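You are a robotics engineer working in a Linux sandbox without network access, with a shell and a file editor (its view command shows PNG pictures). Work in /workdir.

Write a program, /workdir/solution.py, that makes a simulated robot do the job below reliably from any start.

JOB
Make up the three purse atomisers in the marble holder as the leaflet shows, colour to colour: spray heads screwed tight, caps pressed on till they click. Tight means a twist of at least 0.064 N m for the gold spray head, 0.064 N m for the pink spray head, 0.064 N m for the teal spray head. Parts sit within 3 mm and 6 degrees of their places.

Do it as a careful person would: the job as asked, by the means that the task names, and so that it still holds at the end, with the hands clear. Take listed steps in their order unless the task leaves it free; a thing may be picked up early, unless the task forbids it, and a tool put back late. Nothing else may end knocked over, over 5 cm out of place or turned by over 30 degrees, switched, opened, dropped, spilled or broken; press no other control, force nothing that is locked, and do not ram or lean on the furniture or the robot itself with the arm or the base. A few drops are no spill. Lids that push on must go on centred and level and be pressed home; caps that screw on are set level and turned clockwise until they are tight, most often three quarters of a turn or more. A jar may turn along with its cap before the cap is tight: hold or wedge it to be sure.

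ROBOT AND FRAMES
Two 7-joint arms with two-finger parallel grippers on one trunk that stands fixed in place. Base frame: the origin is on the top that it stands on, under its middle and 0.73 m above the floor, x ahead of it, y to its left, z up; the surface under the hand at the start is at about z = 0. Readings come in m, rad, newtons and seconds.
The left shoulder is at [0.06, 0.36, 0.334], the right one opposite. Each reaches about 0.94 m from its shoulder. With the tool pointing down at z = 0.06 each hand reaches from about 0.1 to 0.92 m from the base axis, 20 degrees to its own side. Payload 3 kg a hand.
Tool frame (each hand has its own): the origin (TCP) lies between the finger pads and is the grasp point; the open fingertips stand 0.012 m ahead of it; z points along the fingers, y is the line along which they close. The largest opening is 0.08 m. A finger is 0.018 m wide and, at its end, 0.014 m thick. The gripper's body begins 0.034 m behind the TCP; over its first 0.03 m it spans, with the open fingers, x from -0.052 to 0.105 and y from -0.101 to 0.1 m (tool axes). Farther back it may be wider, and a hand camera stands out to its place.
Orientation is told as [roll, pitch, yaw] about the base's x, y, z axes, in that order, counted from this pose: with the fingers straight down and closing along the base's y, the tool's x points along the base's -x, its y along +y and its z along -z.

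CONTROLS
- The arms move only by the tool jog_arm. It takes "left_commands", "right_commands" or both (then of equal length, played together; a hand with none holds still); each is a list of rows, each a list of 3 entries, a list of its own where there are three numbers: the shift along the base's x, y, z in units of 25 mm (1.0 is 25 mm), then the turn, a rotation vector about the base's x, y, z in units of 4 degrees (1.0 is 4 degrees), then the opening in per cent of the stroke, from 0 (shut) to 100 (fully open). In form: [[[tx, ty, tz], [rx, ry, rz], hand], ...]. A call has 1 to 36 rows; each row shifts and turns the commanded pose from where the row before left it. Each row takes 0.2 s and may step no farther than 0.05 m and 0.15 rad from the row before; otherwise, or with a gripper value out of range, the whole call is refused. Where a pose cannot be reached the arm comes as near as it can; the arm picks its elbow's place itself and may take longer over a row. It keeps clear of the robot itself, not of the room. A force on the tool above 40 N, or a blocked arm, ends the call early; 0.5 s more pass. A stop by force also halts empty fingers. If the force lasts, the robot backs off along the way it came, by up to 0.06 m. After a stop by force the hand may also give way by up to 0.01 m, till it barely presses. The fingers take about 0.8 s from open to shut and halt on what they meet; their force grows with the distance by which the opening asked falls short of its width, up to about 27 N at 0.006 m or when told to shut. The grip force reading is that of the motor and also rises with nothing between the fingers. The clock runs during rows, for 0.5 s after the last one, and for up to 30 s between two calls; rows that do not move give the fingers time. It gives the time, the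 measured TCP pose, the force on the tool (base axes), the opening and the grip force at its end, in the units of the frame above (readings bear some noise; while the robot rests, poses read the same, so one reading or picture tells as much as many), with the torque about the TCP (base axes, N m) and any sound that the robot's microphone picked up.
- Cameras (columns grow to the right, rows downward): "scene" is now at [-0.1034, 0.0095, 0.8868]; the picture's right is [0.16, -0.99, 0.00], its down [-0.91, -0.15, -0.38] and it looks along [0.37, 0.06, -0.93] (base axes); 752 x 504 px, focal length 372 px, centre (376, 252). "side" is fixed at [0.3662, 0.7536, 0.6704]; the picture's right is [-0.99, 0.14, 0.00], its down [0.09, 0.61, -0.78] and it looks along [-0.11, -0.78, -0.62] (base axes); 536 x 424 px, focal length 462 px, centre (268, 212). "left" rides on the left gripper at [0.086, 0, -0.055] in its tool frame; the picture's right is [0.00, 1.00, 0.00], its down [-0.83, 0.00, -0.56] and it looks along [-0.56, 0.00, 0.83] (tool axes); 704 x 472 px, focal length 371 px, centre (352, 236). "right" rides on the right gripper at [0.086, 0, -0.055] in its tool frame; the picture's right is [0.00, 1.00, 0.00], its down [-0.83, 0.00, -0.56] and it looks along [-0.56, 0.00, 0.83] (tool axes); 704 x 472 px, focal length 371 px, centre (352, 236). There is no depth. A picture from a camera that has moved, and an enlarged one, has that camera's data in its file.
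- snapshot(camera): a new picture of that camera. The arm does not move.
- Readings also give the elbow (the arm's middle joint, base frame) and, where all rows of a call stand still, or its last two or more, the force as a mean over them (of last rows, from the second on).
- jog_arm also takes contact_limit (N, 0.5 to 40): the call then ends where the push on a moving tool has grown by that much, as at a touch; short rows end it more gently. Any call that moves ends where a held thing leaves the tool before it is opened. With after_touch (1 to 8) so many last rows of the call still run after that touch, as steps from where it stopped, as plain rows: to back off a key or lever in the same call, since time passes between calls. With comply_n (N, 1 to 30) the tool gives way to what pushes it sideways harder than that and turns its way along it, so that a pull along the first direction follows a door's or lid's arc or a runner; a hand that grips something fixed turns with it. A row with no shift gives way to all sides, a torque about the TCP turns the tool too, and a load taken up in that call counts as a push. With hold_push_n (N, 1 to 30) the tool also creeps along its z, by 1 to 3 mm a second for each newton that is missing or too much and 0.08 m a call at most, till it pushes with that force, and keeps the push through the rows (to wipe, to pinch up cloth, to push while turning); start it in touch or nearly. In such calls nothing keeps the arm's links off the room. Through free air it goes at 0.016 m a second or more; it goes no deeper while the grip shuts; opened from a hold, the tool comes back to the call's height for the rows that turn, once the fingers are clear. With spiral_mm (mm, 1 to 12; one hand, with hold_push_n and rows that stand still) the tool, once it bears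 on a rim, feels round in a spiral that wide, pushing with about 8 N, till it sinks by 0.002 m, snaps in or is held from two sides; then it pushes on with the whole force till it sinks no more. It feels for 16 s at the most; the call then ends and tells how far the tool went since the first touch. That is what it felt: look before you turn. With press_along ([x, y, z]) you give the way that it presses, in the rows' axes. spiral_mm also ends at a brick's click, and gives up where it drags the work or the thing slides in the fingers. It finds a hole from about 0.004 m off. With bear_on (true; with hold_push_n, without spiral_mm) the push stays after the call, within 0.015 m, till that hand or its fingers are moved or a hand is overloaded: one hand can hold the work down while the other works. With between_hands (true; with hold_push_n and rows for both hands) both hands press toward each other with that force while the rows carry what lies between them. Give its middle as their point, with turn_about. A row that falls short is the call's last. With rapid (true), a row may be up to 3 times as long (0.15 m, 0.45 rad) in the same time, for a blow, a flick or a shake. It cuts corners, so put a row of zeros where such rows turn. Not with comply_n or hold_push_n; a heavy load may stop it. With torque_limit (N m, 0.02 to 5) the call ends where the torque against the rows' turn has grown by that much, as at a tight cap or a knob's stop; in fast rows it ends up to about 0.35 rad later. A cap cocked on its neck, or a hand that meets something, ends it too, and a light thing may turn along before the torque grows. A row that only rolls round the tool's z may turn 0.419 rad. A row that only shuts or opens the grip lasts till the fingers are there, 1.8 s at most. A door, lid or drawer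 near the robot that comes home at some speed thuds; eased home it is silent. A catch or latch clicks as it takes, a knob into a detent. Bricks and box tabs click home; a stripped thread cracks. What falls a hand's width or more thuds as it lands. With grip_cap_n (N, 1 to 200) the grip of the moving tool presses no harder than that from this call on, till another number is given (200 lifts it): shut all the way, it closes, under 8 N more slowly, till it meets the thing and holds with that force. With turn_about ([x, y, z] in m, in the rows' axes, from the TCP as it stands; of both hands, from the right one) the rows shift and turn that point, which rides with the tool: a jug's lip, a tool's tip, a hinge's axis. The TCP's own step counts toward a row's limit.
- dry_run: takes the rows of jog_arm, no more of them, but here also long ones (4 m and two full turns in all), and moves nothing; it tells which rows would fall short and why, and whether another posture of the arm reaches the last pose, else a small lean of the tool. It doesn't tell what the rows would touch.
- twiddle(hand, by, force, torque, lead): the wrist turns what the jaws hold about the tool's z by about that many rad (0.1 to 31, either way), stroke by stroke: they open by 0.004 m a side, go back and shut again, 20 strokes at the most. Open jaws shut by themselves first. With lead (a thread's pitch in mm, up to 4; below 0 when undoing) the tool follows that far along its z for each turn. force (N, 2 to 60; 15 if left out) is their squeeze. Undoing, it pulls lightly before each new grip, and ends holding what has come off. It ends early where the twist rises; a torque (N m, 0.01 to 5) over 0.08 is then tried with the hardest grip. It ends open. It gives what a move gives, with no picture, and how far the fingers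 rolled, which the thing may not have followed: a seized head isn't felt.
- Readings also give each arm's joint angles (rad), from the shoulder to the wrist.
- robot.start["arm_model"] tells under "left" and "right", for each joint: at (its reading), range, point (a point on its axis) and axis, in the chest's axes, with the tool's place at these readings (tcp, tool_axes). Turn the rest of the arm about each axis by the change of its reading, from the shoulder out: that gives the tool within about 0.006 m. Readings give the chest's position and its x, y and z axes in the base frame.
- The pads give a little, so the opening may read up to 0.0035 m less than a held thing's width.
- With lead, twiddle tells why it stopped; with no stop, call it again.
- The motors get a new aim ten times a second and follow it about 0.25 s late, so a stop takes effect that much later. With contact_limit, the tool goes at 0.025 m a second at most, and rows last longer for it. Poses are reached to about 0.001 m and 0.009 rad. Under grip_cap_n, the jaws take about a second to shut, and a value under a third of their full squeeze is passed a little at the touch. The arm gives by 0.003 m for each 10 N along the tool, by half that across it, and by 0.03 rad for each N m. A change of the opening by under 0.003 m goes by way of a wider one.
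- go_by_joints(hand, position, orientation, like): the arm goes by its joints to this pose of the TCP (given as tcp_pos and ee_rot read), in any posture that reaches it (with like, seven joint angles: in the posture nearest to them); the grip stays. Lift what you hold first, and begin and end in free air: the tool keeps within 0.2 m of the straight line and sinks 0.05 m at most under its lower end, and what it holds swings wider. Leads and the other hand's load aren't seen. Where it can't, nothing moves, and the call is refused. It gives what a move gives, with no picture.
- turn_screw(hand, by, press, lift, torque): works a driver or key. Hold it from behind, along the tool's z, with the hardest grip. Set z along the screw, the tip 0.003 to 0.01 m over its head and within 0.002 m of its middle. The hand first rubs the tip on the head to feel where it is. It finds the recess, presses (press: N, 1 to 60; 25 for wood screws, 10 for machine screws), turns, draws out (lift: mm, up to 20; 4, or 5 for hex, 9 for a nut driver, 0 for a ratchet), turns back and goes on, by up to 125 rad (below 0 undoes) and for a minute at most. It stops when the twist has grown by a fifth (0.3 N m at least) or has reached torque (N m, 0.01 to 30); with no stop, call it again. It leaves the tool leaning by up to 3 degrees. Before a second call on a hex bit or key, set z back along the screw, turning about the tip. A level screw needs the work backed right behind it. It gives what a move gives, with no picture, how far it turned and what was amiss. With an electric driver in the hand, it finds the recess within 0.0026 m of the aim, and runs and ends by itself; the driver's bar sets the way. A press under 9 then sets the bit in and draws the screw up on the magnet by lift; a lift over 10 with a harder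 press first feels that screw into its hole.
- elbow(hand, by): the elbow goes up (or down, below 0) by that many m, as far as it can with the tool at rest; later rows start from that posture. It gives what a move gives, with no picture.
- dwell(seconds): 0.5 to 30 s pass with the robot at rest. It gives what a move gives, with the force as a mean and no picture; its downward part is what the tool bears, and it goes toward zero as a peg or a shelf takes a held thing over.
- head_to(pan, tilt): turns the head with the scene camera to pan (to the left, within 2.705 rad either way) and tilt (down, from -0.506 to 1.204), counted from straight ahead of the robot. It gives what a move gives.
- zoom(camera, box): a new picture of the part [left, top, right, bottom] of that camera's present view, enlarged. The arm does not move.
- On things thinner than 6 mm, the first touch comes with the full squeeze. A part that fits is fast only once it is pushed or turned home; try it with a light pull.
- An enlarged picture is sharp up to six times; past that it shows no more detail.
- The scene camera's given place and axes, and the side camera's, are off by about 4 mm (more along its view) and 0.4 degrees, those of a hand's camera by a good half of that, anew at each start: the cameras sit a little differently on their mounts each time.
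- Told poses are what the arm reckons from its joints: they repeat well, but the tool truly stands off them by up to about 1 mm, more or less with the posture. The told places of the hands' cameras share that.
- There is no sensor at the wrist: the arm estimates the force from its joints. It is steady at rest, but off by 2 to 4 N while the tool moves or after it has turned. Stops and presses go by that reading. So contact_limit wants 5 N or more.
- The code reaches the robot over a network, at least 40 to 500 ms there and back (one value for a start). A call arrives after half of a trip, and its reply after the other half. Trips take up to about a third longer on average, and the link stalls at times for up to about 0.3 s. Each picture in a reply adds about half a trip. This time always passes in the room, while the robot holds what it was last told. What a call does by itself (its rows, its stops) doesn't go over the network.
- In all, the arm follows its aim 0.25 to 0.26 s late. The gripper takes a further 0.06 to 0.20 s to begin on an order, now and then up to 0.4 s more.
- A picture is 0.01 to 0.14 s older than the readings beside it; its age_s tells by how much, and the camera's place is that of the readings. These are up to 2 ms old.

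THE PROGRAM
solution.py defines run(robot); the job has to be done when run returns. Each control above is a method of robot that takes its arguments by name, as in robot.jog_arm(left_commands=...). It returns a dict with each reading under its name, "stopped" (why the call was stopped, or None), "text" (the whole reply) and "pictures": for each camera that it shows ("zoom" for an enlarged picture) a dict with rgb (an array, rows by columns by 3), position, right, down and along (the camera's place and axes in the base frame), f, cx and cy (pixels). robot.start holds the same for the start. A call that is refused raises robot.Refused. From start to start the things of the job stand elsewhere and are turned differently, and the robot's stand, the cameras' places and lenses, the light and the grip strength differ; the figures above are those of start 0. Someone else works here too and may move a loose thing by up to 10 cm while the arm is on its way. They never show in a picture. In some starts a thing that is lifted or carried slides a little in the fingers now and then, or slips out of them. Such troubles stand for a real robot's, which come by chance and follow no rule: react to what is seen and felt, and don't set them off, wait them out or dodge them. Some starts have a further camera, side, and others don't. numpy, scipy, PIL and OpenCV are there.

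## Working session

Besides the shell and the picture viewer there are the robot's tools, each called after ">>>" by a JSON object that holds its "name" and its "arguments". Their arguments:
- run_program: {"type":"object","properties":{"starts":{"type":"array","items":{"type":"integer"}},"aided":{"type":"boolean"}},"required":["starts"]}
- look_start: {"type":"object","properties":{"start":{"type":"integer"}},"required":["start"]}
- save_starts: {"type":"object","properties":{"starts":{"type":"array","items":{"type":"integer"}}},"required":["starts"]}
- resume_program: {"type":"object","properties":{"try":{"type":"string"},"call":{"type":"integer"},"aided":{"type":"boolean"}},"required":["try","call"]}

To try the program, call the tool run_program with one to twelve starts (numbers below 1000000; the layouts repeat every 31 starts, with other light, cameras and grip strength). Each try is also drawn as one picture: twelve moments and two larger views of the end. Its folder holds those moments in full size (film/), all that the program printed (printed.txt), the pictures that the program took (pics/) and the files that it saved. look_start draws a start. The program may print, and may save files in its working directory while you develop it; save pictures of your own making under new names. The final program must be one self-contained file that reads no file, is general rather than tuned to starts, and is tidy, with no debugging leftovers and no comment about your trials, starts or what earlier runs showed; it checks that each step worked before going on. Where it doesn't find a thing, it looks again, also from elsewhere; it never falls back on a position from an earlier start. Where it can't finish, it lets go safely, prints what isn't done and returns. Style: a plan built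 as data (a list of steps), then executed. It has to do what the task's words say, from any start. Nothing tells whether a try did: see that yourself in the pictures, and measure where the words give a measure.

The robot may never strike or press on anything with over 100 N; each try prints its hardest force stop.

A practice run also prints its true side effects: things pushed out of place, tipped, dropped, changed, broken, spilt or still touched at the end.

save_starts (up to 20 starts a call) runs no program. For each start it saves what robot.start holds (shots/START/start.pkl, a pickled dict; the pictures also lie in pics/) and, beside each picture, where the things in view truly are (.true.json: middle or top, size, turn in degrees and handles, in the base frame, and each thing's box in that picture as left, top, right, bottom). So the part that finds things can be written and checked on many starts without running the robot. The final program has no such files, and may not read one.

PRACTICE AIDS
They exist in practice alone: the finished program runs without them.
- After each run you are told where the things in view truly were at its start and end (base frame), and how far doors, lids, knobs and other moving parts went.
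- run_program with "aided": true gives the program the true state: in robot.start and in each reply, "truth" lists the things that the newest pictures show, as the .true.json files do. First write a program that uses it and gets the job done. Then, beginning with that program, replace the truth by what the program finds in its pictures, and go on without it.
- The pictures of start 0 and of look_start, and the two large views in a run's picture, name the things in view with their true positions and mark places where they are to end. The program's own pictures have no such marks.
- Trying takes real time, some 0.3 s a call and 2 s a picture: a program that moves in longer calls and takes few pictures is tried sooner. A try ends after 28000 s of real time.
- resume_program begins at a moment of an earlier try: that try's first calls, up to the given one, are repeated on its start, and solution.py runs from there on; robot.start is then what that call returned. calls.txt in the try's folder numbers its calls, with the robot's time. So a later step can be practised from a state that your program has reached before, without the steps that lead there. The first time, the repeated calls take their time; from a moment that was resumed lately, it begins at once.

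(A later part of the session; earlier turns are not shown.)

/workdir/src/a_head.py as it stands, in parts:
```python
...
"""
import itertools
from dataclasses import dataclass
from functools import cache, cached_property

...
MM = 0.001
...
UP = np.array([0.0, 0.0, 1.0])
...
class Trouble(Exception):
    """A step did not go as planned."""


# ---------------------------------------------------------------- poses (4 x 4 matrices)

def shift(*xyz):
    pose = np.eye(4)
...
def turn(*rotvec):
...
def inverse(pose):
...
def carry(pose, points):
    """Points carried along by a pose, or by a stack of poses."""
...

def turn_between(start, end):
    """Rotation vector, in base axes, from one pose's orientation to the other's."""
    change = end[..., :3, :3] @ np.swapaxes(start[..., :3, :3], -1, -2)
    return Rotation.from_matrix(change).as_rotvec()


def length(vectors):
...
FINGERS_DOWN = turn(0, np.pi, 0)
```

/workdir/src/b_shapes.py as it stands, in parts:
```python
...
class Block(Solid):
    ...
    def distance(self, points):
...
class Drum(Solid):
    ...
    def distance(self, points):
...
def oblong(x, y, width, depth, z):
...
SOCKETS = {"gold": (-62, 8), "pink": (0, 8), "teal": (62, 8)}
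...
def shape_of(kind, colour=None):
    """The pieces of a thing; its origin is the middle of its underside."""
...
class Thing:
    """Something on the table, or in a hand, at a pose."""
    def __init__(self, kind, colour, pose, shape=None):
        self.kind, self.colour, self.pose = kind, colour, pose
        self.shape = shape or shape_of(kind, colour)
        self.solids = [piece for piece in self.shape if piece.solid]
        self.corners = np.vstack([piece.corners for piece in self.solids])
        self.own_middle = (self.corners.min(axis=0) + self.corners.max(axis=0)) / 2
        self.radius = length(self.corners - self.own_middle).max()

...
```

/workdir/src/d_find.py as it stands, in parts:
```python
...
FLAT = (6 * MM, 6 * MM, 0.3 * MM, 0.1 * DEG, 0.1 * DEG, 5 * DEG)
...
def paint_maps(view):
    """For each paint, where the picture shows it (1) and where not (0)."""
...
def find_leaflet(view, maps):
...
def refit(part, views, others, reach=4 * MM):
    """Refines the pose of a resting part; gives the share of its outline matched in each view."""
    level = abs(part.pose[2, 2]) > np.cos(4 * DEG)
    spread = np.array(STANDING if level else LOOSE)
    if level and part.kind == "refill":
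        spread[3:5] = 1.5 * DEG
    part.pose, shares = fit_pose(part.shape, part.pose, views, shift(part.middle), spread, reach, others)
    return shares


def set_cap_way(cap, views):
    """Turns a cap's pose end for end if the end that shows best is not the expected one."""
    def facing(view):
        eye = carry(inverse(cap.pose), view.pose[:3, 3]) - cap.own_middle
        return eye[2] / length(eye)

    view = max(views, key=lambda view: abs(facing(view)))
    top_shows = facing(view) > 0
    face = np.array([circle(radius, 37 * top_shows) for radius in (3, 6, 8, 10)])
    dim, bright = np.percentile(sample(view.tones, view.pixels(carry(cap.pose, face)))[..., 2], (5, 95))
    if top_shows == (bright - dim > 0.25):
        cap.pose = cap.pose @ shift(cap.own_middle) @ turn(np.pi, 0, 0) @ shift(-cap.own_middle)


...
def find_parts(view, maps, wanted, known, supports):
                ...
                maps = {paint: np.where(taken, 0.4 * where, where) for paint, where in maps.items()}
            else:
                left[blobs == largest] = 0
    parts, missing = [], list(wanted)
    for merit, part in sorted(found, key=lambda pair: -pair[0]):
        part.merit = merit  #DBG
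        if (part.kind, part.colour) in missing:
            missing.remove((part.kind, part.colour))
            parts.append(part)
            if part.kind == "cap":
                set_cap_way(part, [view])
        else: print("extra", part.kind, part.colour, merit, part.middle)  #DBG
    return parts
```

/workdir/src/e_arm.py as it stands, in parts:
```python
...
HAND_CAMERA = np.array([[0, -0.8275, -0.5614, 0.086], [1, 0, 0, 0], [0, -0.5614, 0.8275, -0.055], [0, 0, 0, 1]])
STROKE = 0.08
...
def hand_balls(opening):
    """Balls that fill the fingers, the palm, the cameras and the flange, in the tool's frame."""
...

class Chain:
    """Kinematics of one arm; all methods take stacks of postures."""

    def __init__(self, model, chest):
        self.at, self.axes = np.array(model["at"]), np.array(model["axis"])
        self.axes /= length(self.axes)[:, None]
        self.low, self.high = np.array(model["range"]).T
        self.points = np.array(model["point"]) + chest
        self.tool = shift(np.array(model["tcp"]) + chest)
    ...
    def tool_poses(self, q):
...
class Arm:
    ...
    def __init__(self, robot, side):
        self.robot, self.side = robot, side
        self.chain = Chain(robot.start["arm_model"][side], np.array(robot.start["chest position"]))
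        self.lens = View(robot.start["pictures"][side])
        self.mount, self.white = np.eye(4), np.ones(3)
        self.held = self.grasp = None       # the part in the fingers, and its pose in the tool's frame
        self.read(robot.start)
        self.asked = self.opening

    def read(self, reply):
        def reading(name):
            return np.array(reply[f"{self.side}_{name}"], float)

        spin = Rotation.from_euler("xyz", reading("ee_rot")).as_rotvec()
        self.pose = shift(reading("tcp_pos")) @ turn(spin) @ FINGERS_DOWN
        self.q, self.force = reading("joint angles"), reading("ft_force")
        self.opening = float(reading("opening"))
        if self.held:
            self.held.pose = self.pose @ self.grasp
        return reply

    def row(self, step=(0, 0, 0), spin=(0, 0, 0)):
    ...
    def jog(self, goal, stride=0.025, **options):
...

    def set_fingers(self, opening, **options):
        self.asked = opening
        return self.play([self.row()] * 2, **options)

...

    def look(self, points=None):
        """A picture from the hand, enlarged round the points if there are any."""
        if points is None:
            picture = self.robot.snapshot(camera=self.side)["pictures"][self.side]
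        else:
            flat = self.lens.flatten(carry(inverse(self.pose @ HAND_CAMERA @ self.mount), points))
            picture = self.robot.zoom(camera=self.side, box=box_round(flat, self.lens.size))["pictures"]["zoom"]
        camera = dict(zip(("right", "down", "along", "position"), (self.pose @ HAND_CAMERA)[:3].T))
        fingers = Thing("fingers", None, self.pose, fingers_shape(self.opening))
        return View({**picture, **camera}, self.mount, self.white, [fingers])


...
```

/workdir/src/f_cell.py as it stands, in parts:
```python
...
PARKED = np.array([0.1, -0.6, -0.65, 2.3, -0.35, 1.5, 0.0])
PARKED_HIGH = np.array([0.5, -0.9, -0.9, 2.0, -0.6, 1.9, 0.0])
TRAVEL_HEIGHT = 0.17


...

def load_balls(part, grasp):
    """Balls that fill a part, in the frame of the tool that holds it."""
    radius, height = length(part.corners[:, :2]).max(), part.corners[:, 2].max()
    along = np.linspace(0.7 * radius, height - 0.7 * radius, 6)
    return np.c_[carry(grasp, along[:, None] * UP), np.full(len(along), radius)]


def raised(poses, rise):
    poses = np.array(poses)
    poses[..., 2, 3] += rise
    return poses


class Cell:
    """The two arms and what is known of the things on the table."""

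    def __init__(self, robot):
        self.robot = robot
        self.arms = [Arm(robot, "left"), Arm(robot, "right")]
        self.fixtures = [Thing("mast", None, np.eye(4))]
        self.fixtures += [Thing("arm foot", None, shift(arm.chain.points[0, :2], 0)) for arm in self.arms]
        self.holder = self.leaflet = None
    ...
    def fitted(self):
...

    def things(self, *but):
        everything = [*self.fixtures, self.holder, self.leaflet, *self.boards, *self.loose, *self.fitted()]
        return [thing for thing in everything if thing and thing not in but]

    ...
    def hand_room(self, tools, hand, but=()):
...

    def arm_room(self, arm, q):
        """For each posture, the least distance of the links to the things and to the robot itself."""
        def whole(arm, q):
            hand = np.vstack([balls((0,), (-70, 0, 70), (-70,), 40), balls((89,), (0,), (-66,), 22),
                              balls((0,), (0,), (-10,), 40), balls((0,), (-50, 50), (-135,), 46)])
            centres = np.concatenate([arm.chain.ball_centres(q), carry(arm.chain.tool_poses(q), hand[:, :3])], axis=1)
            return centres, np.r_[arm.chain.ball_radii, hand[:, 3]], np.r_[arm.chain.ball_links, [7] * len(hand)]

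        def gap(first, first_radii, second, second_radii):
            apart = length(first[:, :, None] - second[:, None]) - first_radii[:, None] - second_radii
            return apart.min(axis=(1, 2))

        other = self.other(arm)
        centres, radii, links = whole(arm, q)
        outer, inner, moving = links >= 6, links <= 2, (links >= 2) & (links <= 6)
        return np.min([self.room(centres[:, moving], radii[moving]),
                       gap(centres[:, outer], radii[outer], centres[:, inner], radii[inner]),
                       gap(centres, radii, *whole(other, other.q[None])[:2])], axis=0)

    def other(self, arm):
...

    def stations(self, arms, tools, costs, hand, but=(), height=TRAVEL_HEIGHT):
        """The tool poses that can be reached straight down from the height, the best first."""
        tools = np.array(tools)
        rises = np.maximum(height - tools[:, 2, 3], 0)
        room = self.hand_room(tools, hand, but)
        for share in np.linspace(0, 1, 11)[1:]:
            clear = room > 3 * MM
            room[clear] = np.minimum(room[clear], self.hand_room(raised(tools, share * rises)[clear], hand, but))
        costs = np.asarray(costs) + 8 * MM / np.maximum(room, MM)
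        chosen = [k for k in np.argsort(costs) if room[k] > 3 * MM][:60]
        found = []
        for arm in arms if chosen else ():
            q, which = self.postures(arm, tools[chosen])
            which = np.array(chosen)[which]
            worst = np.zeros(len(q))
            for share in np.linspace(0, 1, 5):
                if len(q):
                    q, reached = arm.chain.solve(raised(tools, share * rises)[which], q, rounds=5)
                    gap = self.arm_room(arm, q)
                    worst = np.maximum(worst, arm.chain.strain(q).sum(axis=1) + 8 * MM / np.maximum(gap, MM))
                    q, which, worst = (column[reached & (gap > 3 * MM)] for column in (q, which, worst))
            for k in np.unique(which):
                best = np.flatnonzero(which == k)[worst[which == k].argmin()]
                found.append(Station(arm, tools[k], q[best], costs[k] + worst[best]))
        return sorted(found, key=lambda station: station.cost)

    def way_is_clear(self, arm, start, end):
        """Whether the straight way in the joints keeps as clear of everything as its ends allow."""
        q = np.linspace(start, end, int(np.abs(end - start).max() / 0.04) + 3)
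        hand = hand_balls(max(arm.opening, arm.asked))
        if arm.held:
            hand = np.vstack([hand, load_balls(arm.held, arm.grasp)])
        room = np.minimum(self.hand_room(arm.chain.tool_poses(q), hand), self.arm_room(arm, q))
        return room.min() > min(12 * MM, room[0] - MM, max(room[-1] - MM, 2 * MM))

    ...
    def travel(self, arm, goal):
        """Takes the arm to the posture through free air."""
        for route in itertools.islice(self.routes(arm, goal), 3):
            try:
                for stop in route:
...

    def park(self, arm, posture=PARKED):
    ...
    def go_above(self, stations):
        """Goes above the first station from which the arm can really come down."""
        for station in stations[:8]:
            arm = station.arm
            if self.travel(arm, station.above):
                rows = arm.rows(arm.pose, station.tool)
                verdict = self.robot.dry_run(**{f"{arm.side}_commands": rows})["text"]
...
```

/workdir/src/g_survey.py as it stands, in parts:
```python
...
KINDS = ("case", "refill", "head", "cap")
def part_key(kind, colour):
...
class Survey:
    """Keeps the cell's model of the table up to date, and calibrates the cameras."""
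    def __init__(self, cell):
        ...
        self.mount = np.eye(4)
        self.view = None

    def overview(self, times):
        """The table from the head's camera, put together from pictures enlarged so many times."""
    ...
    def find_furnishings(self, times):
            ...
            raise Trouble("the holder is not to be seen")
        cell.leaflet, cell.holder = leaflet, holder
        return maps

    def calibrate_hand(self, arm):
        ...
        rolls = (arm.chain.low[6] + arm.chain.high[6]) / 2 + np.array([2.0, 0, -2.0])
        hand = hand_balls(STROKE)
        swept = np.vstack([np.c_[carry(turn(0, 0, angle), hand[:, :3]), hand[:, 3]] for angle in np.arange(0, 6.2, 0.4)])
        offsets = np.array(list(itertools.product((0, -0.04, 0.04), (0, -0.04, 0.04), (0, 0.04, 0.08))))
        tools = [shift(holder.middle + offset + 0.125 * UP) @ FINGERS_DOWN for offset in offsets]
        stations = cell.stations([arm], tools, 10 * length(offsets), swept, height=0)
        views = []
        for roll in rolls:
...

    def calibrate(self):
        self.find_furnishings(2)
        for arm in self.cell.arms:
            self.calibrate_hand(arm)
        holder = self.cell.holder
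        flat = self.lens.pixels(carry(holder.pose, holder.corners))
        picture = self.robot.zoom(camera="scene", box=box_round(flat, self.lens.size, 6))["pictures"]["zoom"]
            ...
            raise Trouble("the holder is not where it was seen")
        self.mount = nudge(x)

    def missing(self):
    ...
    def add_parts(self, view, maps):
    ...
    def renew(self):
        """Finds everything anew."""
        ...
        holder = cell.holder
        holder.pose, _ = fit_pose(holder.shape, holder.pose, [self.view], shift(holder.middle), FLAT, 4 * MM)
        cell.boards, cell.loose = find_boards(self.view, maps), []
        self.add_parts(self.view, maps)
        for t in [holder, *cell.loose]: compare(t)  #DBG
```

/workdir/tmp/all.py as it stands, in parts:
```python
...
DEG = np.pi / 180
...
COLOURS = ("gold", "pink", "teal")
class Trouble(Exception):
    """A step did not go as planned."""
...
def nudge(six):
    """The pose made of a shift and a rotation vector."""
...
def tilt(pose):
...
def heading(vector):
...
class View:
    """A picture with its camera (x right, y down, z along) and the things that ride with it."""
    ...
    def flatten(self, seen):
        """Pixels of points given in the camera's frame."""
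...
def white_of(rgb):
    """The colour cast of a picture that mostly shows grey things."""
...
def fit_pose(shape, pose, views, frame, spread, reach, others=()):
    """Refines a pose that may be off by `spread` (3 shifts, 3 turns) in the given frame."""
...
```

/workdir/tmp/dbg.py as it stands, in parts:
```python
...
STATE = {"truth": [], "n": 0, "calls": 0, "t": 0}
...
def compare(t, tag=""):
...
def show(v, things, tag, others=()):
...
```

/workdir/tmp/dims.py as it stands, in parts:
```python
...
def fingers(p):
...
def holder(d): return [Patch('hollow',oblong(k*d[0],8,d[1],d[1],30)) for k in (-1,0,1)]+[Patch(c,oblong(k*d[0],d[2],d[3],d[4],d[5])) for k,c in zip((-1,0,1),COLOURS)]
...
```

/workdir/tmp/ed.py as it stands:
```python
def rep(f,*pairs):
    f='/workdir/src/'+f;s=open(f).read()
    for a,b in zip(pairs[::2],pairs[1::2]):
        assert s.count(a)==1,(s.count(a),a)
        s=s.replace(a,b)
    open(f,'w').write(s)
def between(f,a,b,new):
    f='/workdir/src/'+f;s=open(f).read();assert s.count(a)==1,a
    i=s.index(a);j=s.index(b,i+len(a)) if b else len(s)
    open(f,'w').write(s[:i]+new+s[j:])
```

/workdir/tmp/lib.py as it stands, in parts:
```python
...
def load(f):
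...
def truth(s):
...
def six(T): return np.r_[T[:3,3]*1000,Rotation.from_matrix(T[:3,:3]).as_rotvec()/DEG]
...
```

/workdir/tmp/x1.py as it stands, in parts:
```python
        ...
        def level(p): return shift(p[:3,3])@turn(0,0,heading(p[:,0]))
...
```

```bash
cd /workdir && python3 - <<'E'
import sys; sys.path.insert(0,'tmp')
from ed import *
rep('a_head.py','''    """A step did not go as planned."""
''','''    """A step did not go as planned."""


class Slipped(Trouble):
    """A part has left the fingers."""
''')
rep('e_arm.py','''        self.read(robot.start)
''','''        self.heard_click = False
        self.read(robot.start)
''','''        self.q, self.force = reading("joint angles"), reading("ft_force")
        self.opening = float(reading("opening"))
        if self.held:
            self.held.pose = self.pose @ self.grasp
        return reply
''','''        self.q, self.opening = reading("joint angles"), float(reading("opening"))
        self.heard_click |= bool(re.search("heard:.*(snap|click)", reply["text"]))
        if self.held and (self.opening < 8 * MM or "left the tool" in reply["text"]):
            self.held = None
            raise Slipped("the part has slipped out of the fingers")
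        if self.held:
            self.held.pose = self.pose @ self.grasp
        return reply

    def hold(self, part):
        """Notes that the part, at its present pose, rides with the tool."""
        self.held, self.grasp = part, inverse(self.pose) @ part.pose

    def balls(self):
        """Balls that fill the hand and what it holds, in the tool's frame."""
        hand = hand_balls(max(self.opening, self.asked))
        return np.vstack([hand, load_balls(self.held, self.grasp)]) if self.held else hand
''','''    def set_fingers(self''','''    def settle(self, goal):
        """Goes to a nearby pose, correcting what the joints' friction leaves over."""
        for _ in range(3):
            self.jog(goal)
            if length(goal[:2, 3] - self.pose[:2, 3]) < 0.35 * MM:
                break

    def feel_down(self, way, limit=8, stride=5 * MM):
        """Goes straight down until the way ends or a push is felt; gives the way left over."""
        goal = raised(self.pose, -way)
        self.jog(goal, stride, contact_limit=limit)
        return self.pose[2, 3] - goal[2, 3]

    def set_fingers(self''','''class Chain:''','''def load_balls(part, grasp):
    """Balls that fill a part, in the frame of the tool that holds it."""
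    radius, height = length(part.corners[:, :2]).max(), part.corners[:, 2].max()
    along = np.linspace(0.7 * radius, height - 0.7 * radius, 6)
    return np.c_[carry(grasp, along[:, None] * UP), np.full(len(along), radius)]


def swept(hand, angles):
    """The hand's balls at all these angles of roll."""
    return np.vstack([np.c_[carry(turn(0, 0, angle), hand[:, :3]), hand[:, 3]] for angle in angles])


class Chain:''')
rep('a_head.py','import itertools\n','import itertools\nimport re\n','''def turn_between(''','''def raised(poses, rise):
    poses = np.array(poses)
    poses[..., 2, 3] += rise
    return poses


def turn_between(''')
between('f_cell.py','def load_balls','class Cell','')
rep('f_cell.py','TRAVEL_HEIGHT = 0.17\n','')
between('f_cell.py','    def stations(self','        room = self.hand_room(tools, hand, but)','''    def rises(self, tools, hand):
        """How far the hand must go up from each tool pose to be higher than all the parts."""
        highest = max([0.09] + [carry(part.pose, part.corners)[:, 2].max() for part in self.loose + self.fitted()])
        lowest = (carry(tools, hand[:, :3])[..., 2] - hand[:, 3]).min(axis=-1)
        return np.maximum(highest + 0.02 - lowest, 0)

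    def stations(self, arms, tools, hand, rises, costs=0, but=()):
        """The tool poses that can be reached straight down from so far above, the best first."""
''')
rep('f_cell.py','''        """Takes the arm to the posture through free air."""
''','''        """Takes the arm up and then to the posture through free air."""
        rise = self.rises(arm.pose, arm.balls())
        if rise > 3 * MM:
            arm.jog(raised(arm.pose, rise), 0.015)
''','''            arm = station.arm
''','''            arm = station.arm
            self.park(self.other(arm))
''','''        other = self.other(arm)
        centres''','''        other = self.other(arm)
        centres''','''    def arm_room(self, arm, q):
        """For each posture, the least distance of the links to the things and to the robot itself."""''','''    def arm_room(self, arm, q, other_q=PARKED):
        """For each posture, the least distance of the links to the things and to the robot itself."""''',
'whole(other, other.q[None])','whole(other, other_q[None])','''        hand = hand_balls(max(arm.opening, arm.asked))
        if arm.held:
            hand = np.vstack([hand, load_balls(arm.held, arm.grasp)])
        room = np.minimum(self.hand_room(arm.chain.tool_poses(q), hand), self.arm_room(arm, q))
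''','''        room = np.minimum(self.hand_room(arm.chain.tool_poses(q), arm.balls()),
                          self.arm_room(arm, q, self.other(arm).q))
''')
rep('g_survey.py','''        hand = hand_balls(STROKE)
        swept = np.vstack([np.c_[carry(turn(0, 0, angle), hand[:, :3]), hand[:, 3]] for angle in np.arange(0, 6.2, 0.4)])
''','''        hand = swept(hand_balls(STROKE), np.arange(0, 6.2, 0.4))
''','''        tools = [shift(holder.middle + offset + 0.125 * UP) @ FINGERS_DOWN for offset in offsets]
        stations = cell.stations([arm], tools, 10 * length(offsets), swept, height=0)
''','''        tools = np.array([shift(holder.middle + offset + 0.125 * UP) @ FINGERS_DOWN for offset in offsets])
        stations = cell.stations([arm], tools, hand, 0, 10 * length(offsets))
''')
E
python3 - <<'E'
import pickle
s=pickle.load(open('/workdir/shots/0/start.pkl','rb'));print(s.keys());print(s.get('text','')[:300])
E
cat tmp/t3.py | head -40
```

```text
dict_keys(['stopped', 'text', 'time_s', 'left_tcp_pos', 'left_ee_rot', 'left_ft_force', 'left_moment', 'left_opening', 'left_finger_force', 'left_joint angles', 'left_elbow', 'right_tcp_pos', 'right_ee_rot', 'right_ft_force', 'right_moment', 'right_opening', 'right_finger_force', 'right_joint angles', 'right_elbow', 'chest position', 'chest axes', 'head pan, tilt', 'pictures', 'arm_model'])
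time_s: 0.0
left_tcp_pos: [0.467, 0.2457, 0.3485]
left_ee_rot: [0.0, 0.0, 0.0]
left_ft_force: [0.0, 0.0, 0.0]
left_moment: [0.0, 0.0, 0.0]
left_opening: 0.08
left_finger_force: 0.0
left_joint angles: [0.157, -0.394, 0.106, 2.436, 0.045, 1.098, 0.236]
left_elbow: [0.014, 0.3581, 0.6569]
right_tcp_pos
from lib import *
for f in sorted(glob.glob('runs/007_start2/v*.pkl')):
    d=pickle.load(open(f,'rb'));T=d['riders'][0][0]
    print(six(inverse(T@HAND_CAMERA)@d['told']).round(2),round(heading(T[:,1])/DEG),((d['told']-T@HAND_CAMERA)[:3,3]*1000).round(2),'in cam',six(inverse(d['pose'])@d['things'][0][2])[:3].round(2))
L=pickle.load(open('runs/005_start2/log.pkl','rb'))
for p in L[2:9]+L[14:28:2]:
    T=shift(p['tp']);T[:3,:3]=p['tR'];v=View(p)
    print(p['side'],six(inverse(T@HAND_CAMERA)@v.told).round(2),round(heading(T[:,1])/DEG),((v.told-T@HAND_CAMERA)[:3,3]*1000).round(2))
```

```bash
cd /workdir && cat > src/h_grips.py <<'E'
# ---------------------------------------------------------------- choosing grips

@dataclass(frozen=True)
class Measures:
    """How a kind of part is gripped, and where it goes."""
    opening: float          # of the fingers before and after the grip
    grip: float             # height of the pads' middle on the part, when gripped from above
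    slant_grip: float       # the same for a slanting grip
    seat: float             # height of its underside over the table when it is set in
    mouth: float            # height at which its underside begins to enter
    slack: float            # how far above the seat it may be let go
    base: int               # what it is aligned with: 0 the holder, 1 the case, 3 the head


MEASURES = {"case": Measures(0.040, 0.049, 0.046, 0.008, 0.030, 0.003, 0),
            "refill": Measures(0.030, 0.077, 0.071, 0.012, 0.078, 0.016, 1),
            "head": Measures(0.040, 0.023, 0.0265, 0.071, 0.096, 0.002, 1),
            "cap": Measures(0.042, 0.026, 0.022, 0.080, 0.1125, 0.005, 3)}
FITTING_LEANS = (0, 20, -15, 47, 40, 55)        # degrees off the part's axis; the seat stays in view
CARRYING_LEANS = (0, 90, -90, 70, -70, 110, -110, 47, 30, -30, 135, 125, -145, -155, 180)
SET_DOWN_TILTS = {"case": (0, 90), "refill": (90,), "head": (0, 101), "cap": (0, 90, 108)}


def grip_on(kind, lean):
    """The tool's pose in a part's frame; a positive lean brings the camera toward its underside."""
    measures = MEASURES[kind]
    height = measures.grip if lean == 0 else measures.slant_grip if abs(lean) < 120 else 12 * MM
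    if kind in ("case", "refill") and 60 < abs(lean) < 120:
        height = 40 * MM
    return shift(0, 0, height) @ turn(0, -lean * DEG, 0) @ FINGERS_DOWN @ shift(0, 0, -3 * MM)


def tools_on(kind, poses, grip):
    """Tool poses with that grip on a part at any of the poses, the fingers closing about level."""
    spins = [turn(0, 0, spin * DEG) for spin in range(0, 360, 90 if kind == "case" else 15)]
    tools = (np.array(poses)[:, None] @ np.array(spins) @ grip).reshape(-1, 4, 4)
    return tools[(tools[:, 2, 2] < 0.05) & (np.abs(tools[:, 2, 1]) < (0.5 if kind == "case" else 0.11))]


class Grips:
    """Finds grips with which an arm can both take a part and put it down."""

    def __init__(self, cell):
        self.cell = cell

    def stations(self, arms, kind, poses, grip, but, load=None):
        """Stations for a part at any of the poses; one that lies low is gripped above its axis."""
        tools = tools_on(kind, poses, grip)
        lying = np.abs((tools @ inverse(grip))[:, 2, 2]) < 0.7
        costs = np.r_[np.zeros(len(tools)), np.repeat((1.5, 3, 4.5), lying.sum())]
        tools = np.vstack([tools, *(raised(tools[lying], rise * MM) for rise in (2.5, 5, 6.5))])
        if not len(tools):
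            return []
        hand = hand_balls(MEASURES[kind].opening)
        rises = self.cell.rises(tools, hand if load is None else load)
        return self.cell.stations(arms, tools, hand, rises, costs, but)

    def ways(self, kind, sources, targets, leans, but, target_but):
        """Per workable lean: its grip, and the stations at the sources that also serve a target."""
        for lean in leans:
            grip = grip_on(kind, lean)
            takes = self.stations(self.cell.arms, kind, sources, grip, but)
            arms = [arm for arm in self.cell.arms if any(take.arm is arm for take in takes)]
            puts = self.stations(arms, kind, targets, grip, target_but) if arms else []
            put_costs = {put.arm: put.cost for put in reversed(puts)}
            takes = [take for take in takes if take.arm in put_costs]
            if takes:
                yield grip, sorted(takes, key=lambda take: take.cost + put_costs[take.arm])

    def fitting_ways(self, part, colour, poses=None, but=()):
        cell = self.cell
        return self.ways(part.kind, poses or [part.pose], [cell.seat(part.kind, colour)], FITTING_LEANS,
                         [part, *but], [part, *but, *cell.stacks[colour]])

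    def carrying_ways(self, part, targets, but=()):
        if not targets:
            return iter(())
        return self.ways(part.kind, [part.pose], targets, CARRYING_LEANS, [part, *but], [part])

    def resting_poses(self, part):
        """Poses in which the part could be set down where the table is freest."""
        grid = np.array(list(itertools.product(np.arange(0.18, 0.56, 0.02), np.arange(-0.34, 0.36, 0.02), [0.03])))
        free = np.min([thing.distance(grid) for thing in self.cell.things(part)], axis=0)
        poses = []
        for _ in range(4):
            spot = grid[free.argmax()]
            free = np.minimum(free, length(grid - spot))
            for lean, yaw in itertools.product(SET_DOWN_TILTS[part.kind], range(0, 360, 30)):
                if lean or yaw < (90 if part.kind == "case" else 30):
                    pose = turn(0, 0, yaw * DEG) @ turn(0, lean * DEG, 0)
                    poses.append(shift(spot[:2], -carry(pose, part.corners)[:, 2].min()) @ pose)
        return poses

    def handy_poses(self, part, colour):
        """Resting poses from which the part could be fitted."""
        return [take.tool @ inverse(grip)
                for grip, takes in self.fitting_ways(part, colour, self.resting_poses(part)) for take in takes[:12]]


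E
cat > src/i_job.py <<'E'
# ---------------------------------------------------------------- the job

IN_HAND = (3 * MM, 0.5 * MM, 3 * MM, 0.7 * DEG, 4 * DEG, 0.7 * DEG)
IN_PLACE = (3 * MM, 3 * MM, 0.3 * MM, 0.05 * DEG, 0.05 * DEG, 2 * DEG)


class Job:
    """The steps of the job.  Each checks its outcome and raises Trouble if it is not right."""

    def __init__(self, robot):
        self.robot = robot
        self.cell = Cell(robot)
        self.survey = Survey(self.cell)
        self.grips = Grips(self.cell)
        self.clicked = set()

    def holding(self):
        return next((arm for arm in self.cell.arms if arm.held), None)

    def take(self, part, grip, stations):
        """Looks at the part from close by, and grips it."""
        cell = self.cell
        station = cell.go_above(stations)
        arm, expected = station.arm, part.pose
        view = arm.look(carry(part.pose, part.corners), 8 * MM)
        share = refit(part, [view, part.view], cell.things(part), 7 * MM)[0]
        print("take", arm.side, six(grip), share); compare(part); show(view, [part], "take", cell.things())  #DBG
        if share < 0.55:
            raise Trouble(f"the {part.kind} is not where it was seen")
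        tool = part.pose @ inverse(expected) @ station.tool
        way = arm.pose[2, 3] - tool[2, 3]
        arm.asked = MEASURES[part.kind].opening
        arm.jog(raised(tool, way - 5 * MM), 2 * MM)
        if arm.feel_down(arm.pose[2, 3] - tool[2, 3]) > 4 * MM:
            raise Trouble(f"the fingers met something beside the {part.kind}")
        arm.set_fingers(0, grip_cap_n=18 if part.kind == "refill" else 200)
        if not 10 * MM < arm.opening < 33 * MM:
            raise Trouble(f"the fingers did not close on the {part.kind}")
        cell.loose.remove(part)
        arm.hold(part)

    def let_go(self, arm):
        part, arm.held = arm.held, None
        arm.set_fingers(MEASURES[part.kind].opening)

    def bring(self, arm, targets, but=()):
        """Brings the held part above one of the targets; gives the tool pose at that target."""
        stations = self.grips.stations([arm], arm.held.kind, targets, inverse(arm.grasp), but, arm.balls())
        return self.cell.go_above(stations).tool if stations else None

    def set_down(self, arm, targets):
        tool = self.bring(arm, targets) if targets else None
        if tool is None:
            tool = self.bring(arm, self.grips.resting_poses(arm.held))
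        if tool is None:
            raise Trouble(f"there is no room to set the {arm.held.kind} down")
        if arm.feel_down(arm.pose[2, 3] - tool[2, 3] - 6 * MM) < 2 * MM:
            arm.feel_down(0.025, 6, 1.5 * MM)
        self.let_go(arm)

    def make_handy(self, part, colour):
        """Moves a part that cannot be fitted from where it lies, or else the part in its way."""
        targets = self.grips.handy_poses(part, colour)
        way = next(self.grips.carrying_ways(part, targets), None)
        neighbours = sorted(self.cell.loose, key=lambda other: length(other.middle - part.middle))[1:]
        while not way and neighbours:
            other = neighbours.pop(0)
            if any(self.grips.fitting_ways(part, colour, but=[other])) \
                    or any(self.grips.carrying_ways(part, targets, [other])):
                aside = self.grips.resting_poses(other)
                way = next(self.grips.carrying_ways(other, aside), None)
                part, targets = (other, aside) if way else (part, targets)
        if not way:
            raise Trouble(f"no grip is found on the {part.kind}")
        print("! moving", part.colour, part.kind)  #DBG
        self.take(part, *way)
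        self.set_down(self.holding(), targets)
        self.survey.renew()

    def fetch(self, kind, colour):
        for _ in range(4):
            parts = sorted(self.survey.find(kind, colour), key=lambda part: tilt(part.pose))
            for part in parts:
                for way in self.grips.fitting_ways(part, colour):
                    return self.take(part, *way)
            self.make_handy(parts[0], colour)
        raise Trouble(f"the {kind} does not come to lie so that it can be fitted")

    def sight_held(self, arm, view):
        """Measures how the part sits in the fingers; it may have slid or swung in them."""
        part, best = arm.held, (0, None)
        for slide, swing in ((0, 0), (6, 0), (0, 12), (0, -12), (12, 0), (-6, 0), (0, 25), (0, -25)):
            guess = raised(arm.pose @ turn(0, swing * DEG, 0) @ arm.grasp, -slide * MM)
            pose, shares = fit_pose(part.shape, guess, [view], arm.pose, IN_HAND, 4 * MM, self.cell.things())
            best = max(best, (shares[0], pose), key=lambda pair: pair[0])
            if best[0] > 0.72:
                break
        print("held", round(best[0], 2), slide, swing, six(inverse(part.pose) @ best[1]) if best[0] else 0)  #DBG
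        if best[0] < 0.45:
            show(view, [part], "lost", self.cell.things())  #DBG
            raise Trouble(f"the {part.kind} is not seen in the fingers")
        part.pose = best[1]
        arm.hold(part)

    def align(self, arm, base, on_base):
        """Brings the held part just over its seat, given in the frame of the thing under it."""
        cell, part = self.cell, arm.held
        measures = MEASURES[part.kind]
        depth = measures.mouth - measures.seat
        pose = base.pose
        for _ in range(4):
            mouth = shift((pose @ on_base)[:2, 3], measures.mouth)
            view = arm.look(np.vstack([carry(part.pose, part.corners), carry(mouth, oblong(0, 0, 44, 44, -35))]))
            self.sight_held(arm, view)
            pose, shares = fit_pose(base.shape, raised(pose, base.pose[2, 3] - pose[2, 3]), [view], mouth,
                                    IN_PLACE, 5 * MM, [part, *cell.things(base)])
            seen = Thing(base.kind, base.colour, pose); print("base", shares); compare(part); compare(seen); show(view, [part, seen], "align", cell.things(base))  #DBG
            if shares[0] < 0.45:
                raise Trouble(f"the {base.kind} is not where it was seen")
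            goal = raised(pose @ on_base @ inverse(arm.grasp), depth + 4 * MM)
            change = length((goal @ arm.grasp - part.pose)[:3, 3])
            arm.settle(goal)
            print("change", round(change * 1000, 2), "miss", six(inverse(goal) @ arm.pose))  #DBG
            if change < 2 * MM:
                return
        raise Trouble(f"the {part.kind} does not come to rest over its seat")

    def insert(self, arm, colour, tool):
        """Lowers the held part onto its seat, and lets go once it has gone deep enough."""
        part = arm.held
        measures = MEASURES[part.kind]
        base = [self.cell.holder, *self.cell.stacks[colour]][measures.base]
        on_base = inverse(base.pose) @ tool @ arm.grasp
        if arm.feel_down(part.pose[2, 3] - measures.mouth - 0.018) > 3 * MM:
            raise Trouble(f"the {part.kind} met something above its seat")
        for _ in range(3):
            self.align(arm, base, on_base)
            start, arm.heard_click = arm.pose, False
            beyond, limit = (6 * MM, 15) if part.kind == "cap" else (3 * MM, 7)
            short = arm.feel_down(measures.mouth - measures.seat + 4 * MM + beyond, limit, 2.5 * MM) - beyond
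            print("short", round(short * 1000, 1))  #DBG
            if short < measures.slack:
                if part.kind == "cap" and arm.heard_click:
                    self.clicked.add(colour)
                return self.let_go(arm)
            print("! stuck", part.kind, colour, round(short * 1000, 1))  #DBG
            arm.jog(start, 5 * MM)
        raise Trouble(f"the {part.kind} does not go home")

    def check_seat(self, arm, part, seat):
        """Lifts the empty hand a little, and looks whether the part is at its seat."""
        arm.jog(raised(arm.pose, 0.04), 0.015)
        part.pose = seat
        view = arm.look(carry(seat, part.corners), 5 * MM)
        pose, shares = fit_pose(part.shape, seat, [view], shift(part.middle),
                                (2 * MM, 2 * MM, 2 * MM, DEG, DEG, 2 * DEG), 4 * MM, self.cell.things(part))
        seen = Thing(part.kind, part.colour, pose); print("seat", shares, six(inverse(seat) @ pose)); compare(seen); show(view, [seen], "seat", self.cell.things(part))  #DBG
        if shares[0] < 0.4 or abs(pose[2, 3] - seat[2, 3]) > 3 * MM or tilt(pose) > 6 * DEG:
            raise Trouble(f"the {part.kind} is not seen at its seat")

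    def fit(self, kind, colour):
        """Puts a part of that kind onto the stack of that colour."""
        cell = self.cell
        if not self.holding():
            self.fetch(kind, colour)
        arm = self.holding()
        part, seat = arm.held, cell.seat(kind, colour)
        tool = self.bring(arm, [seat], cell.stacks[colour])
        if tool is None:
            raise Trouble(f"the {kind} cannot be fitted as it is held")
        try:
            self.insert(arm, colour, tool)
        except Slipped:                     # it may have fallen into place
            print("! slipped over the seat")  #DBG
            arm.set_fingers(MEASURES[kind].opening)
        self.check_seat(arm, part, seat)
        cell.stacks[colour].append(part)

    def go_onto(self, part, height, hand):
        """Brings an empty hand down, centred on a fitted part, to that height over its underside."""
        cell = self.cell
        tools = tools_on(part.kind, [part.pose], shift(0, 0, height) @ FINGERS_DOWN)
        stations = cell.stations(cell.arms, tools, hand, cell.rises(tools, hand), but=cell.stacks[part.colour])
        stations.sort(key=lambda station: station.cost + length(station.above - station.arm.q) / 4)
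        station = cell.go_above(stations)
        arm = station.arm
        view = arm.look(carry(part.pose, part.corners), 5 * MM)
        pose, shares = fit_pose(part.shape, part.pose, [view], shift(part.middle), IN_PLACE, 5 * MM, cell.things(part))
        seen = Thing(part.kind, part.colour, pose); print("onto", shares, arm.q); compare(seen); show(view, [seen], "onto", self.cell.things(part))  #DBG
        if shares[0] < 0.45:
            raise Trouble(f"the {part.kind} is not where it was seen")
        tool = pose @ inverse(part.pose) @ station.tool
        arm.asked = MEASURES["head"].opening if part.kind == "head" else 0
        arm.settle(raised(tool, arm.pose[2, 3] - tool[2, 3]))
        if arm.feel_down(arm.pose[2, 3] - tool[2, 3]) > 2 * MM:
            raise Trouble(f"the fingers met something beside the {part.kind}")
        return arm

    def screw(self, colour):
        """Turns the head till the twist stays; for more leverage its wide skirt is gripped."""
        head = self.cell.stacks[colour][2]
        hand = swept(hand_balls(MEASURES["head"].opening), np.linspace(0, TWIST_STROKE, 7))
        for height in (0.026, 0.0165):
            arm = self.go_onto(head, height, hand)
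            for _ in range(9):
                text = arm.read(self.robot.twiddle(hand=arm.side, by=TWIST_STROKE, force=20,
                                                   torque=TWIST, lead=PITCH_MM))["text"]
                if "rose to the torque" in text and float(re.search(r"rolled: (\S+)", text)[1]) < 0.4:
                    return self.check_seat(arm, head, raised(self.cell.seat("head", colour), -3 * MM))
        raise Trouble("the head does not get tight")

    def press(self, colour):
        """Presses on a cap that has not clicked while it was set on."""
        if colour in self.clicked:
            return
        print("! pressing")  #DBG
        cap = self.cell.stacks[colour][3]
        arm = self.go_onto(cap, 0.057, hand_balls(0))
        arm.heard_click = False
        left_over = arm.feel_down(0.018, 22, 1.5 * MM)
        if not arm.heard_click and left_over > 11 * MM:
            raise Trouble("the cap does not click")
        self.check_seat(arm, cap, cap.pose)

    def recover(self):
        """Opens empty hands, sets down what is held, and finds everything anew."""
        for arm in self.cell.arms:
            if not arm.held and arm.asked < 0.03:
                arm.set_fingers(arm.opening + 0.012)
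        if self.survey.calibrated:
            self.survey.renew()

    def put_away(self):
        if self.holding():
            self.set_down(self.holding(), None)

    def clear_hands(self):
        self.put_away()
        for arm in self.cell.arms:
            self.cell.park(arm)

    def look_over_table(self):
        self.survey.calibrate()
        self.survey.renew()

    def attempt(self, step):
        """Does a step, with fresh looks between the attempts; gives None, or why it failed."""
        reason = None
        for count in range(ATTEMPTS):
            try:
                if count % 2 == 0 and self.holding():
                    self.put_away()
                if count:
                    self.recover()
                print("==", step.name, STATE["calls"])  #DBG
                return step.action(self, *step.arguments)
            except (Trouble, self.robot.Refused) as trouble:
                reason = str(trouble)
                print("!", STATE["calls"], step.name, reason)  #DBG
        return reason


# ---------------------------------------------------------------- the plan

ATTEMPTS = 8
TWIST = 0.085           # N m; a head is tight from 0.064 on
TWIST_STROKE = 1.6      # rad
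PITCH_MM = 2


@dataclass
class Step:
    name: str
    action: object
    arguments: tuple = ()
    colour: str = None      # the atomiser it belongs to; without one, all later steps need it


def make_plan():
    plan = [Step("look over the table", Job.look_over_table)]
    for kind, colour in itertools.product(KINDS, COLOURS):
        plan.append(Step(f"fit the {kind} of the {colour} atomiser", Job.fit, (kind, colour), colour))
        if kind == "head":
            plan.append(Step(f"screw the {colour} head tight", Job.screw, (colour,), colour))
        if kind == "cap":
            plan.append(Step(f"press the {colour} cap till it clicks", Job.press, (colour,), colour))
    return plan


def run(robot):
    job = Job(robot)
    failed = set()
    for step in make_plan():
        reason = "an earlier step failed" if failed & {None, step.colour} else job.attempt(step)
        if reason:
            failed.add(step.colour)
            print(f"Not done: {step.name} ({reason}).")
    reason = job.attempt(Step("clear the hands", Job.clear_hands))
    if reason:
        print(f"Not done: clear the hands ({reason}).")
    elif not failed:
        print("All three atomisers are made up.")
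E
python3 - <<'E'
import sys; sys.path.insert(0,'tmp')
from ed import *
rep('f_cell.py','''    def things(self, *but):''','''    def seat(self, kind, colour):
        """The pose at which a part of that kind is set into the holder."""
        return self.holder.pose @ shift(np.array(SOCKETS[colour]) * MM, MEASURES[kind].seat)

    def place_holder(self, pose):
        """Notes the holder's pose; the parts in it go along."""
        for part in self.fitted():
            part.pose = pose @ inverse(self.holder.pose) @ part.pose
        self.holder = Thing("holder", None, pose)

    def things(self, *but):''')
rep('e_arm.py','''    def look(self, points=None):''','''    def look(self, points=None, margin=0.0):''','''            flat = self.lens.flatten(carry(inverse(self.pose @ HAND_CAMERA @ self.mount), points))
''','''            seen = carry(inverse(self.pose @ HAND_CAMERA @ self.mount), points)
            flat = self.lens.flatten(np.vstack([seen - (margin, margin, 0), seen + (margin, margin, 0)]))
''')
rep('g_survey.py','''        cell.leaflet, cell.holder = leaflet, holder
''','''        cell.leaflet = leaflet
        cell.place_holder(holder.pose)
''','''        holder.pose, _ = fit_pose(holder.shape, holder.pose, [self.view], shift(holder.middle), FLAT, 4 * MM)
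''','''        cell.place_holder(fit_pose(holder.shape, holder.pose, [self.view], shift(holder.middle),
                                   FLAT, 5 * MM, cell.fitted())[0])
''','for t in [holder, *cell.loose]: compare(t)  #DBG\n','''for t in [cell.holder, *cell.loose]: compare(t)  #DBG
        show(self.view, [cell.holder, *cell.loose], "over", cell.things())  #DBG

    def search(self):
        """Looks for the missing parts from other places; yields after each look."""
        cell = self.cell
        for arm in cell.arms:
            cell.park(arm, PARKED_HIGH)
        view = self.overview(4)
        yield self.add_parts(view, paint_maps(view))
        hand = hand_balls(STROKE)
        for x, y in itertools.product((0.3, 0.1, 0.5), (0, -0.2, 0.2, -0.38, 0.38)):
            tools = np.array([shift(x, y, 0.22) @ turn(0, 0, yaw * DEG) @ FINGERS_DOWN for yaw in range(0, 360, 45)])
            stations = cell.stations(cell.arms, tools, hand, 0)
            if stations:
                view = cell.go_above(stations).arm.look()
                yield self.add_parts(view, paint_maps(view))

    def find(self, kind, colour):
        """The loose parts of that kind and colour, searched for if none is known."""
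        for _ in itertools.chain([None], self.search()):
            parts = [part for part in self.cell.loose if (part.kind, part.colour) == part_key(kind, colour)]
            if parts:
                return parts
            print("! searching", kind, colour)  #DBG
        raise Trouble(f"the {kind} is not to be seen")
''','''        self.view = None
''','''        self.view, self.calibrated = None, False
''','''        self.mount = nudge(x)
''','''        self.mount, self.calibrated = nudge(x), True
''','''    def calibrate(self):
''','''    def calibrate(self):
        for arm in self.cell.arms:
            if not self.cell.leaflet and arm.pose[0, 3] > 0.35:
                arm.jog(raised(arm.pose, 0.04))
                arm.jog(shift(min(0.5 - arm.pose[0, 3], 0), 0, 0.42 - arm.pose[2, 3]) @ arm.pose, 0.04)
''')
rep('d_find.py','''            parts.append(part)
''','''            parts.append(part)
            part.view = view
''','''    part.pose, shares = fit_pose(part.shape, part.pose, views, shift(part.middle), spread, reach, others)
''','''    part.pose, shares = fit_pose(part.shape, part.pose, views, shift(part.middle), spread, reach, others)
    if not level and part.kind != "case":       # a round part is told with its y axis level
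        part.pose = part.pose @ turn(0, 0, heading(-part.pose[2]))
''','turn(np.pi, 0, 0) @ shift(-cap.own_middle)','turn(np.pi, 0, 0) @ shift(-cap.own_middle)')
rep('b_shapes.py','''        self.shape = shape or shape_of(kind, colour)
''','''        self.view = None        # the picture in which it was found
        self.shape = shape or shape_of(kind, colour)
''')
E
cat > tmp/t4.py <<'E'
# offline feasibility of upright layouts
from lib import *
class R:
    Refused=KeyError
    def __init__(s,n): s.start=pickle.load(open(f'/workdir/shots/{n}/start.pkl','rb'))
def world(n):
    job=Job(R(n));c=job.cell
    for x in truth(n):
        w=x['name'].split();k='board' if 'board' in w else w[-1];col=w[0] if w[0] in COLOURS else None
        p=np.array(x['centre']);Y=turn(0,0,x['yaw']*DEG)
        if k=='leaflet':
            t=Thing(k,None,Y);t.pose=shift(p[:2],0)@Y@shift(0,-0.095,0);c.leaflet=t
            v=View(job.robot.start['pictures']['scene']);v.white=white_of(v.rgb);l=find_leaflet(v,paint_maps(v))
            if l and 0: print(six(inverse(t.pose)@l.pose))
        elif k=='holder': c.holder=Thing(k,None,shift(p[:2],0)@Y)
        elif k=='board': c.boards.append(Thing(k,None,shift(p[:2],0)@Y))
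        else:
            t=Thing(k,col,Y@turn(0,x['tilt']*DEG,0));t.pose=shift(p-t.middle-(k=='refill')*0.002*UP)@t.pose;c.loose.append(t)
    for a in c.arms: a.q=PARKED.copy()
    return job
if __name__=='__main__':
  for n in map(int,sys.argv[1:]):
    job=world(n);c=job.cell;t0=time.time();out=[]
    for kind,col in itertools.product(KINDS,COLOURS):
        ps=[p for p in c.loose if (p.kind,p.colour)==part_key(kind,col)]
        w=None
        for p in ps:
            w=next(job.grips.fitting_ways(p,col),None)
            if w: break
        if not ps: p=Thing(kind,col,np.eye(4));out.append('?')
        else:
            c.loose.remove(p)
            out.append(f"{w[1][0].arm.side[0]}{180-tilt(w[0])/DEG:.0f}/{w[1][0].cost:.1f}" if w else f'NONE({col} {kind} {tilt(p.pose)/DEG:.0f})')
        p.pose=c.seat(kind,col);c.stacks[col].append(p)
        if kind=='head':
            hand=swept(hand_balls(.04),np.linspace(0,1.6,7))
            for h in (.026,.0165):
                tools=tools_on('head',[p.pose],shift(0,0,h)@FINGERS_DOWN)
                st=c.stations(c.arms,tools,hand,c.rises(tools,hand),but=c.stacks[col]);out[-1]+=f's{len(st)}'
            p.pose=raised(p.pose,-.003)
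    print(n,' '.join(out),round(time.time()-t0),flush=True)
E
cd tmp; (python3 t4.py $(seq 0 15) > a.txt &  python3 t4.py $(seq 16 30) > b.txt; wait); cat a.txt b.txt
```

```text
0 r0/0.6 r0/1.3 r0/0.6 r20/0.9 r0/0.8 r0/0.6 NONE(gold head 100)s48s48 l0/0.9s48s48 l0/0.9s48s48 r0/3.1 l20/1.0 r0/0.8 6
1 r0/0.6 NONE(pink case 0) r0/0.7 r20/0.7 r0/0.7 r0/0.6 r0/0.8s48s48 l0/1.0s48s48 l0/0.8s48s48 l20/1.6 NONE(pink cap 90) r20/1.6 6
2 NONE(gold case 0) r0/0.7 r0/0.6 r0/1.0 r0/0.6 r0/0.6 l0/0.8s48s48 l0/0.9s48s48 l0/1.1s48s48 l0/0.8 l0/0.8 l0/0.7 7
3 NONE(gold case 0) r0/0.8 r0/0.6 r20/0.7 r0/0.7 r0/0.6 r0/1.2s48s48 l20/0.8s48s48 l0/0.8s48s48 r0/0.9 l0/1.1 l0/0.8 6
4 r0/0.6 r0/0.8 r0/2.3 r0/0.6 r0/0.6 r0/0.6 l0/0.8s48s48 l0/0.8s48s48 r0/3.5s48s48 l0/0.7 l0/0.8 l0/0.8 6
5 r15/2.5 r0/0.6 r0/0.6 r0/0.6 r0/0.6 r0/0.6 l20/1.0s48s48 l0/0.8s48s48 l0/0.8s48s48 r20/0.9 l0/0.7 r0/0.9 6
6 r0/0.6 l0/0.6 l0/0.6 r0/0.6 r0/0.6 r0/0.6 l20/0.8s48s48 r0/0.8s48s48 l0/0.8s48s48 l0/0.8 l0/0.8 r0/1.2 7
7 r0/0.6 r0/1.5 r0/0.7 r0/1.0 r0/0.6 r0/0.6 l0/1.3s48s48 l0/1.1s48s48 l0/0.9s48s48 l0/1.8 l0/0.8 r0/1.3 7
8 r0/0.6 r0/2.0 r0/0.7 r0/0.6 r0/0.6 r0/0.6 l0/0.8s48s48 l0/0.9s48s48 l0/0.8s48s48 l20/1.1 r0/0.7 l0/0.8 8
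9 r20/0.8 l0/0.6 r15/1.3 r0/0.6 r0/0.6 r0/0.6 r0/2.6s48s48 r0/0.9s48s48 l20/0.9s48s48 l0/0.8 l0/0.8 l47/1.8 7
10 r0/1.1 r0/0.6 r0/0.6 r0/0.6 r0/0.6 r0/0.6 r0/0.8s48s48 r0/0.9s48s48 l0/2.4s48s48 r0/0.7 r0/0.7 l0/0.8 7
11 l0/1.0 r0/0.6 l0/3.0 r0/0.6 r0/0.6 r0/0.6 r0/0.8s43s27 l0/1.1s48s47 l0/0.9s48s47 r0/0.7 l0/0.7 NONE(teal cap 90) 6
12 r0/0.7 r0/0.6 r0/0.6 r0/1.7 r0/0.8 r0/0.6 l0/0.8s48s48 r0/0.8s48s48 r0/0.8s48s48 l0/0.8 l0/0.7 l0/0.7 8
13 r20/1.5 r0/0.8 r0/0.7 r0/0.6 r0/0.6 r0/0.6 l0/0.8s48s48 l0/0.8s48s48 l0/1.3s48s48 r0/0.7 l0/0.7 l0/0.8 7
14 r0/0.7 r0/0.6 r0/0.6 r0/0.6 r0/0.6 r0/0.6 l20/0.8s48s48 l0/0.8s48s48 l0/0.9s48s48 NONE(gold cap 0) l0/0.8 l0/0.9 7
15 r0/0.6 r20/2.8 r0/0.6 r0/0.6 r0/0.6 r0/0.6 r0/1.5s48s48 r0/0.8s48s48 l0/0.8s48s48 l0/0.7 l20/0.9 l0/1.1 7
16 l0/0.6 r0/0.6 r0/0.6 r0/0.6 r0/0.6 r0/0.6 l0/0.8s48s48 r0/0.8s48s48 l0/0.8s48s48 l0/0.9 l0/0.8 l0/1.6 7
17 l0/0.6 r0/0.6 r0/1.5 r0/0.6 r0/0.6 r0/0.6 l0/0.8s48s48 l20/0.8s48s48 r0/0.8s48s48 l0/0.9 l0/0.7 r0/0.8 7
18 r0/0.8 r20/1.4 r0/0.6 r0/0.6 r0/0.6 r0/0.6 l0/0.8s48s48 r0/0.8s48s48 r0/0.8s48s48 l0/0.8 l20/0.9 l0/0.7 7
19 r0/0.6 l40/1.3 r0/0.6 r20/0.7 r0/0.6 r0/0.6 NONE(gold head 101)s48s48 r0/1.1s48s48 l0/1.5s48s48 l0/1.0 l20/0.9 l20/1.0 5
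20 NONE(gold case 90) r20/0.8 l0/0.6 r0/0.6 r0/0.6 r0/0.6 r0/0.9s48s48 l0/0.9s48s48 l0/0.9s48s48 l0/0.9 r0/3.9 l0/0.7 6
21 r0/0.9 l0/0.6 l0/0.6 r0/0.6 r0/0.6 r0/0.6 NONE(gold head 101)s48s48 r20/0.9s48s48 l0/0.8s48s48 r0/0.7 l0/0.7 l20/0.9 6
22 l47/1.5 l0/0.7 NONE(teal case 68) r20/0.7 r0/0.7 r0/0.6 l0/0.8s48s48 r0/2.2s48s48 l0/1.3s48s48 r0/1.2 r0/1.1 l0/0.9 7
23 r0/0.6 l0/0.6 r0/0.8 r0/0.6 r0/0.6 r0/0.6 l0/0.9s48s48 l0/0.9s48s48 l20/1.1s48s48 r0/0.7 l0/1.0 l0/0.8 7
24 l0/0.8 r0/0.7 r0/2.6 r0/0.7 r0/0.6 r0/0.6 r0/1.6s45s45 l0/0.8s48s48 r0/0.9s48s48 l0/0.7 r0/3.4 l0/0.7 6
25 r0/0.6 l0/0.6 r0/2.7 r0/0.6 r0/0.6 r0/0.6 r0/1.2s48s48 l0/0.8s48s48 l0/0.9s48s48 l0/0.7 l0/0.8 l0/1.9 7
26 r0/0.6 r0/0.6 r0/0.7 r0/0.8 r0/0.6 r0/0.6 l0/0.9s48s48 l0/1.3s48s48 r0/1.0s48s48 l20/0.9 r20/3.0 l0/1.0 7
27 r0/0.7 r0/0.6 r0/0.6 r0/0.6 r0/0.6 r0/0.6 l20/1.1s48s48 l0/0.8s48s48 l0/0.8s48s48 r0/0.7 l0/1.2 r0/0.8 7
28 r0/0.6 r0/0.7 r0/0.6 r20/1.0 r0/0.9 r0/0.6 r0/0.8s24s24 r0/1.2s47s47 r0/0.9s48s48 l20/1.0 l0/3.2 l0/0.8 6
29 r0/0.7 r0/0.6 l0/0.7 r0/0.6 r0/0.6 r0/0.6 l20/0.8s48s48 l0/1.0s48s48 l0/0.8s48s48 r0/0.7 l0/0.8 r0/0.9 7
30 r0/0.9 r0/0.6 r0/0.6 r20/0.7 r0/0.7 r0/0.6 l20/0.9s48s48 l0/1.6s48s48 l0/0.8s48s48 l20/1.1 l0/0.8 l0/0.7 6
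```

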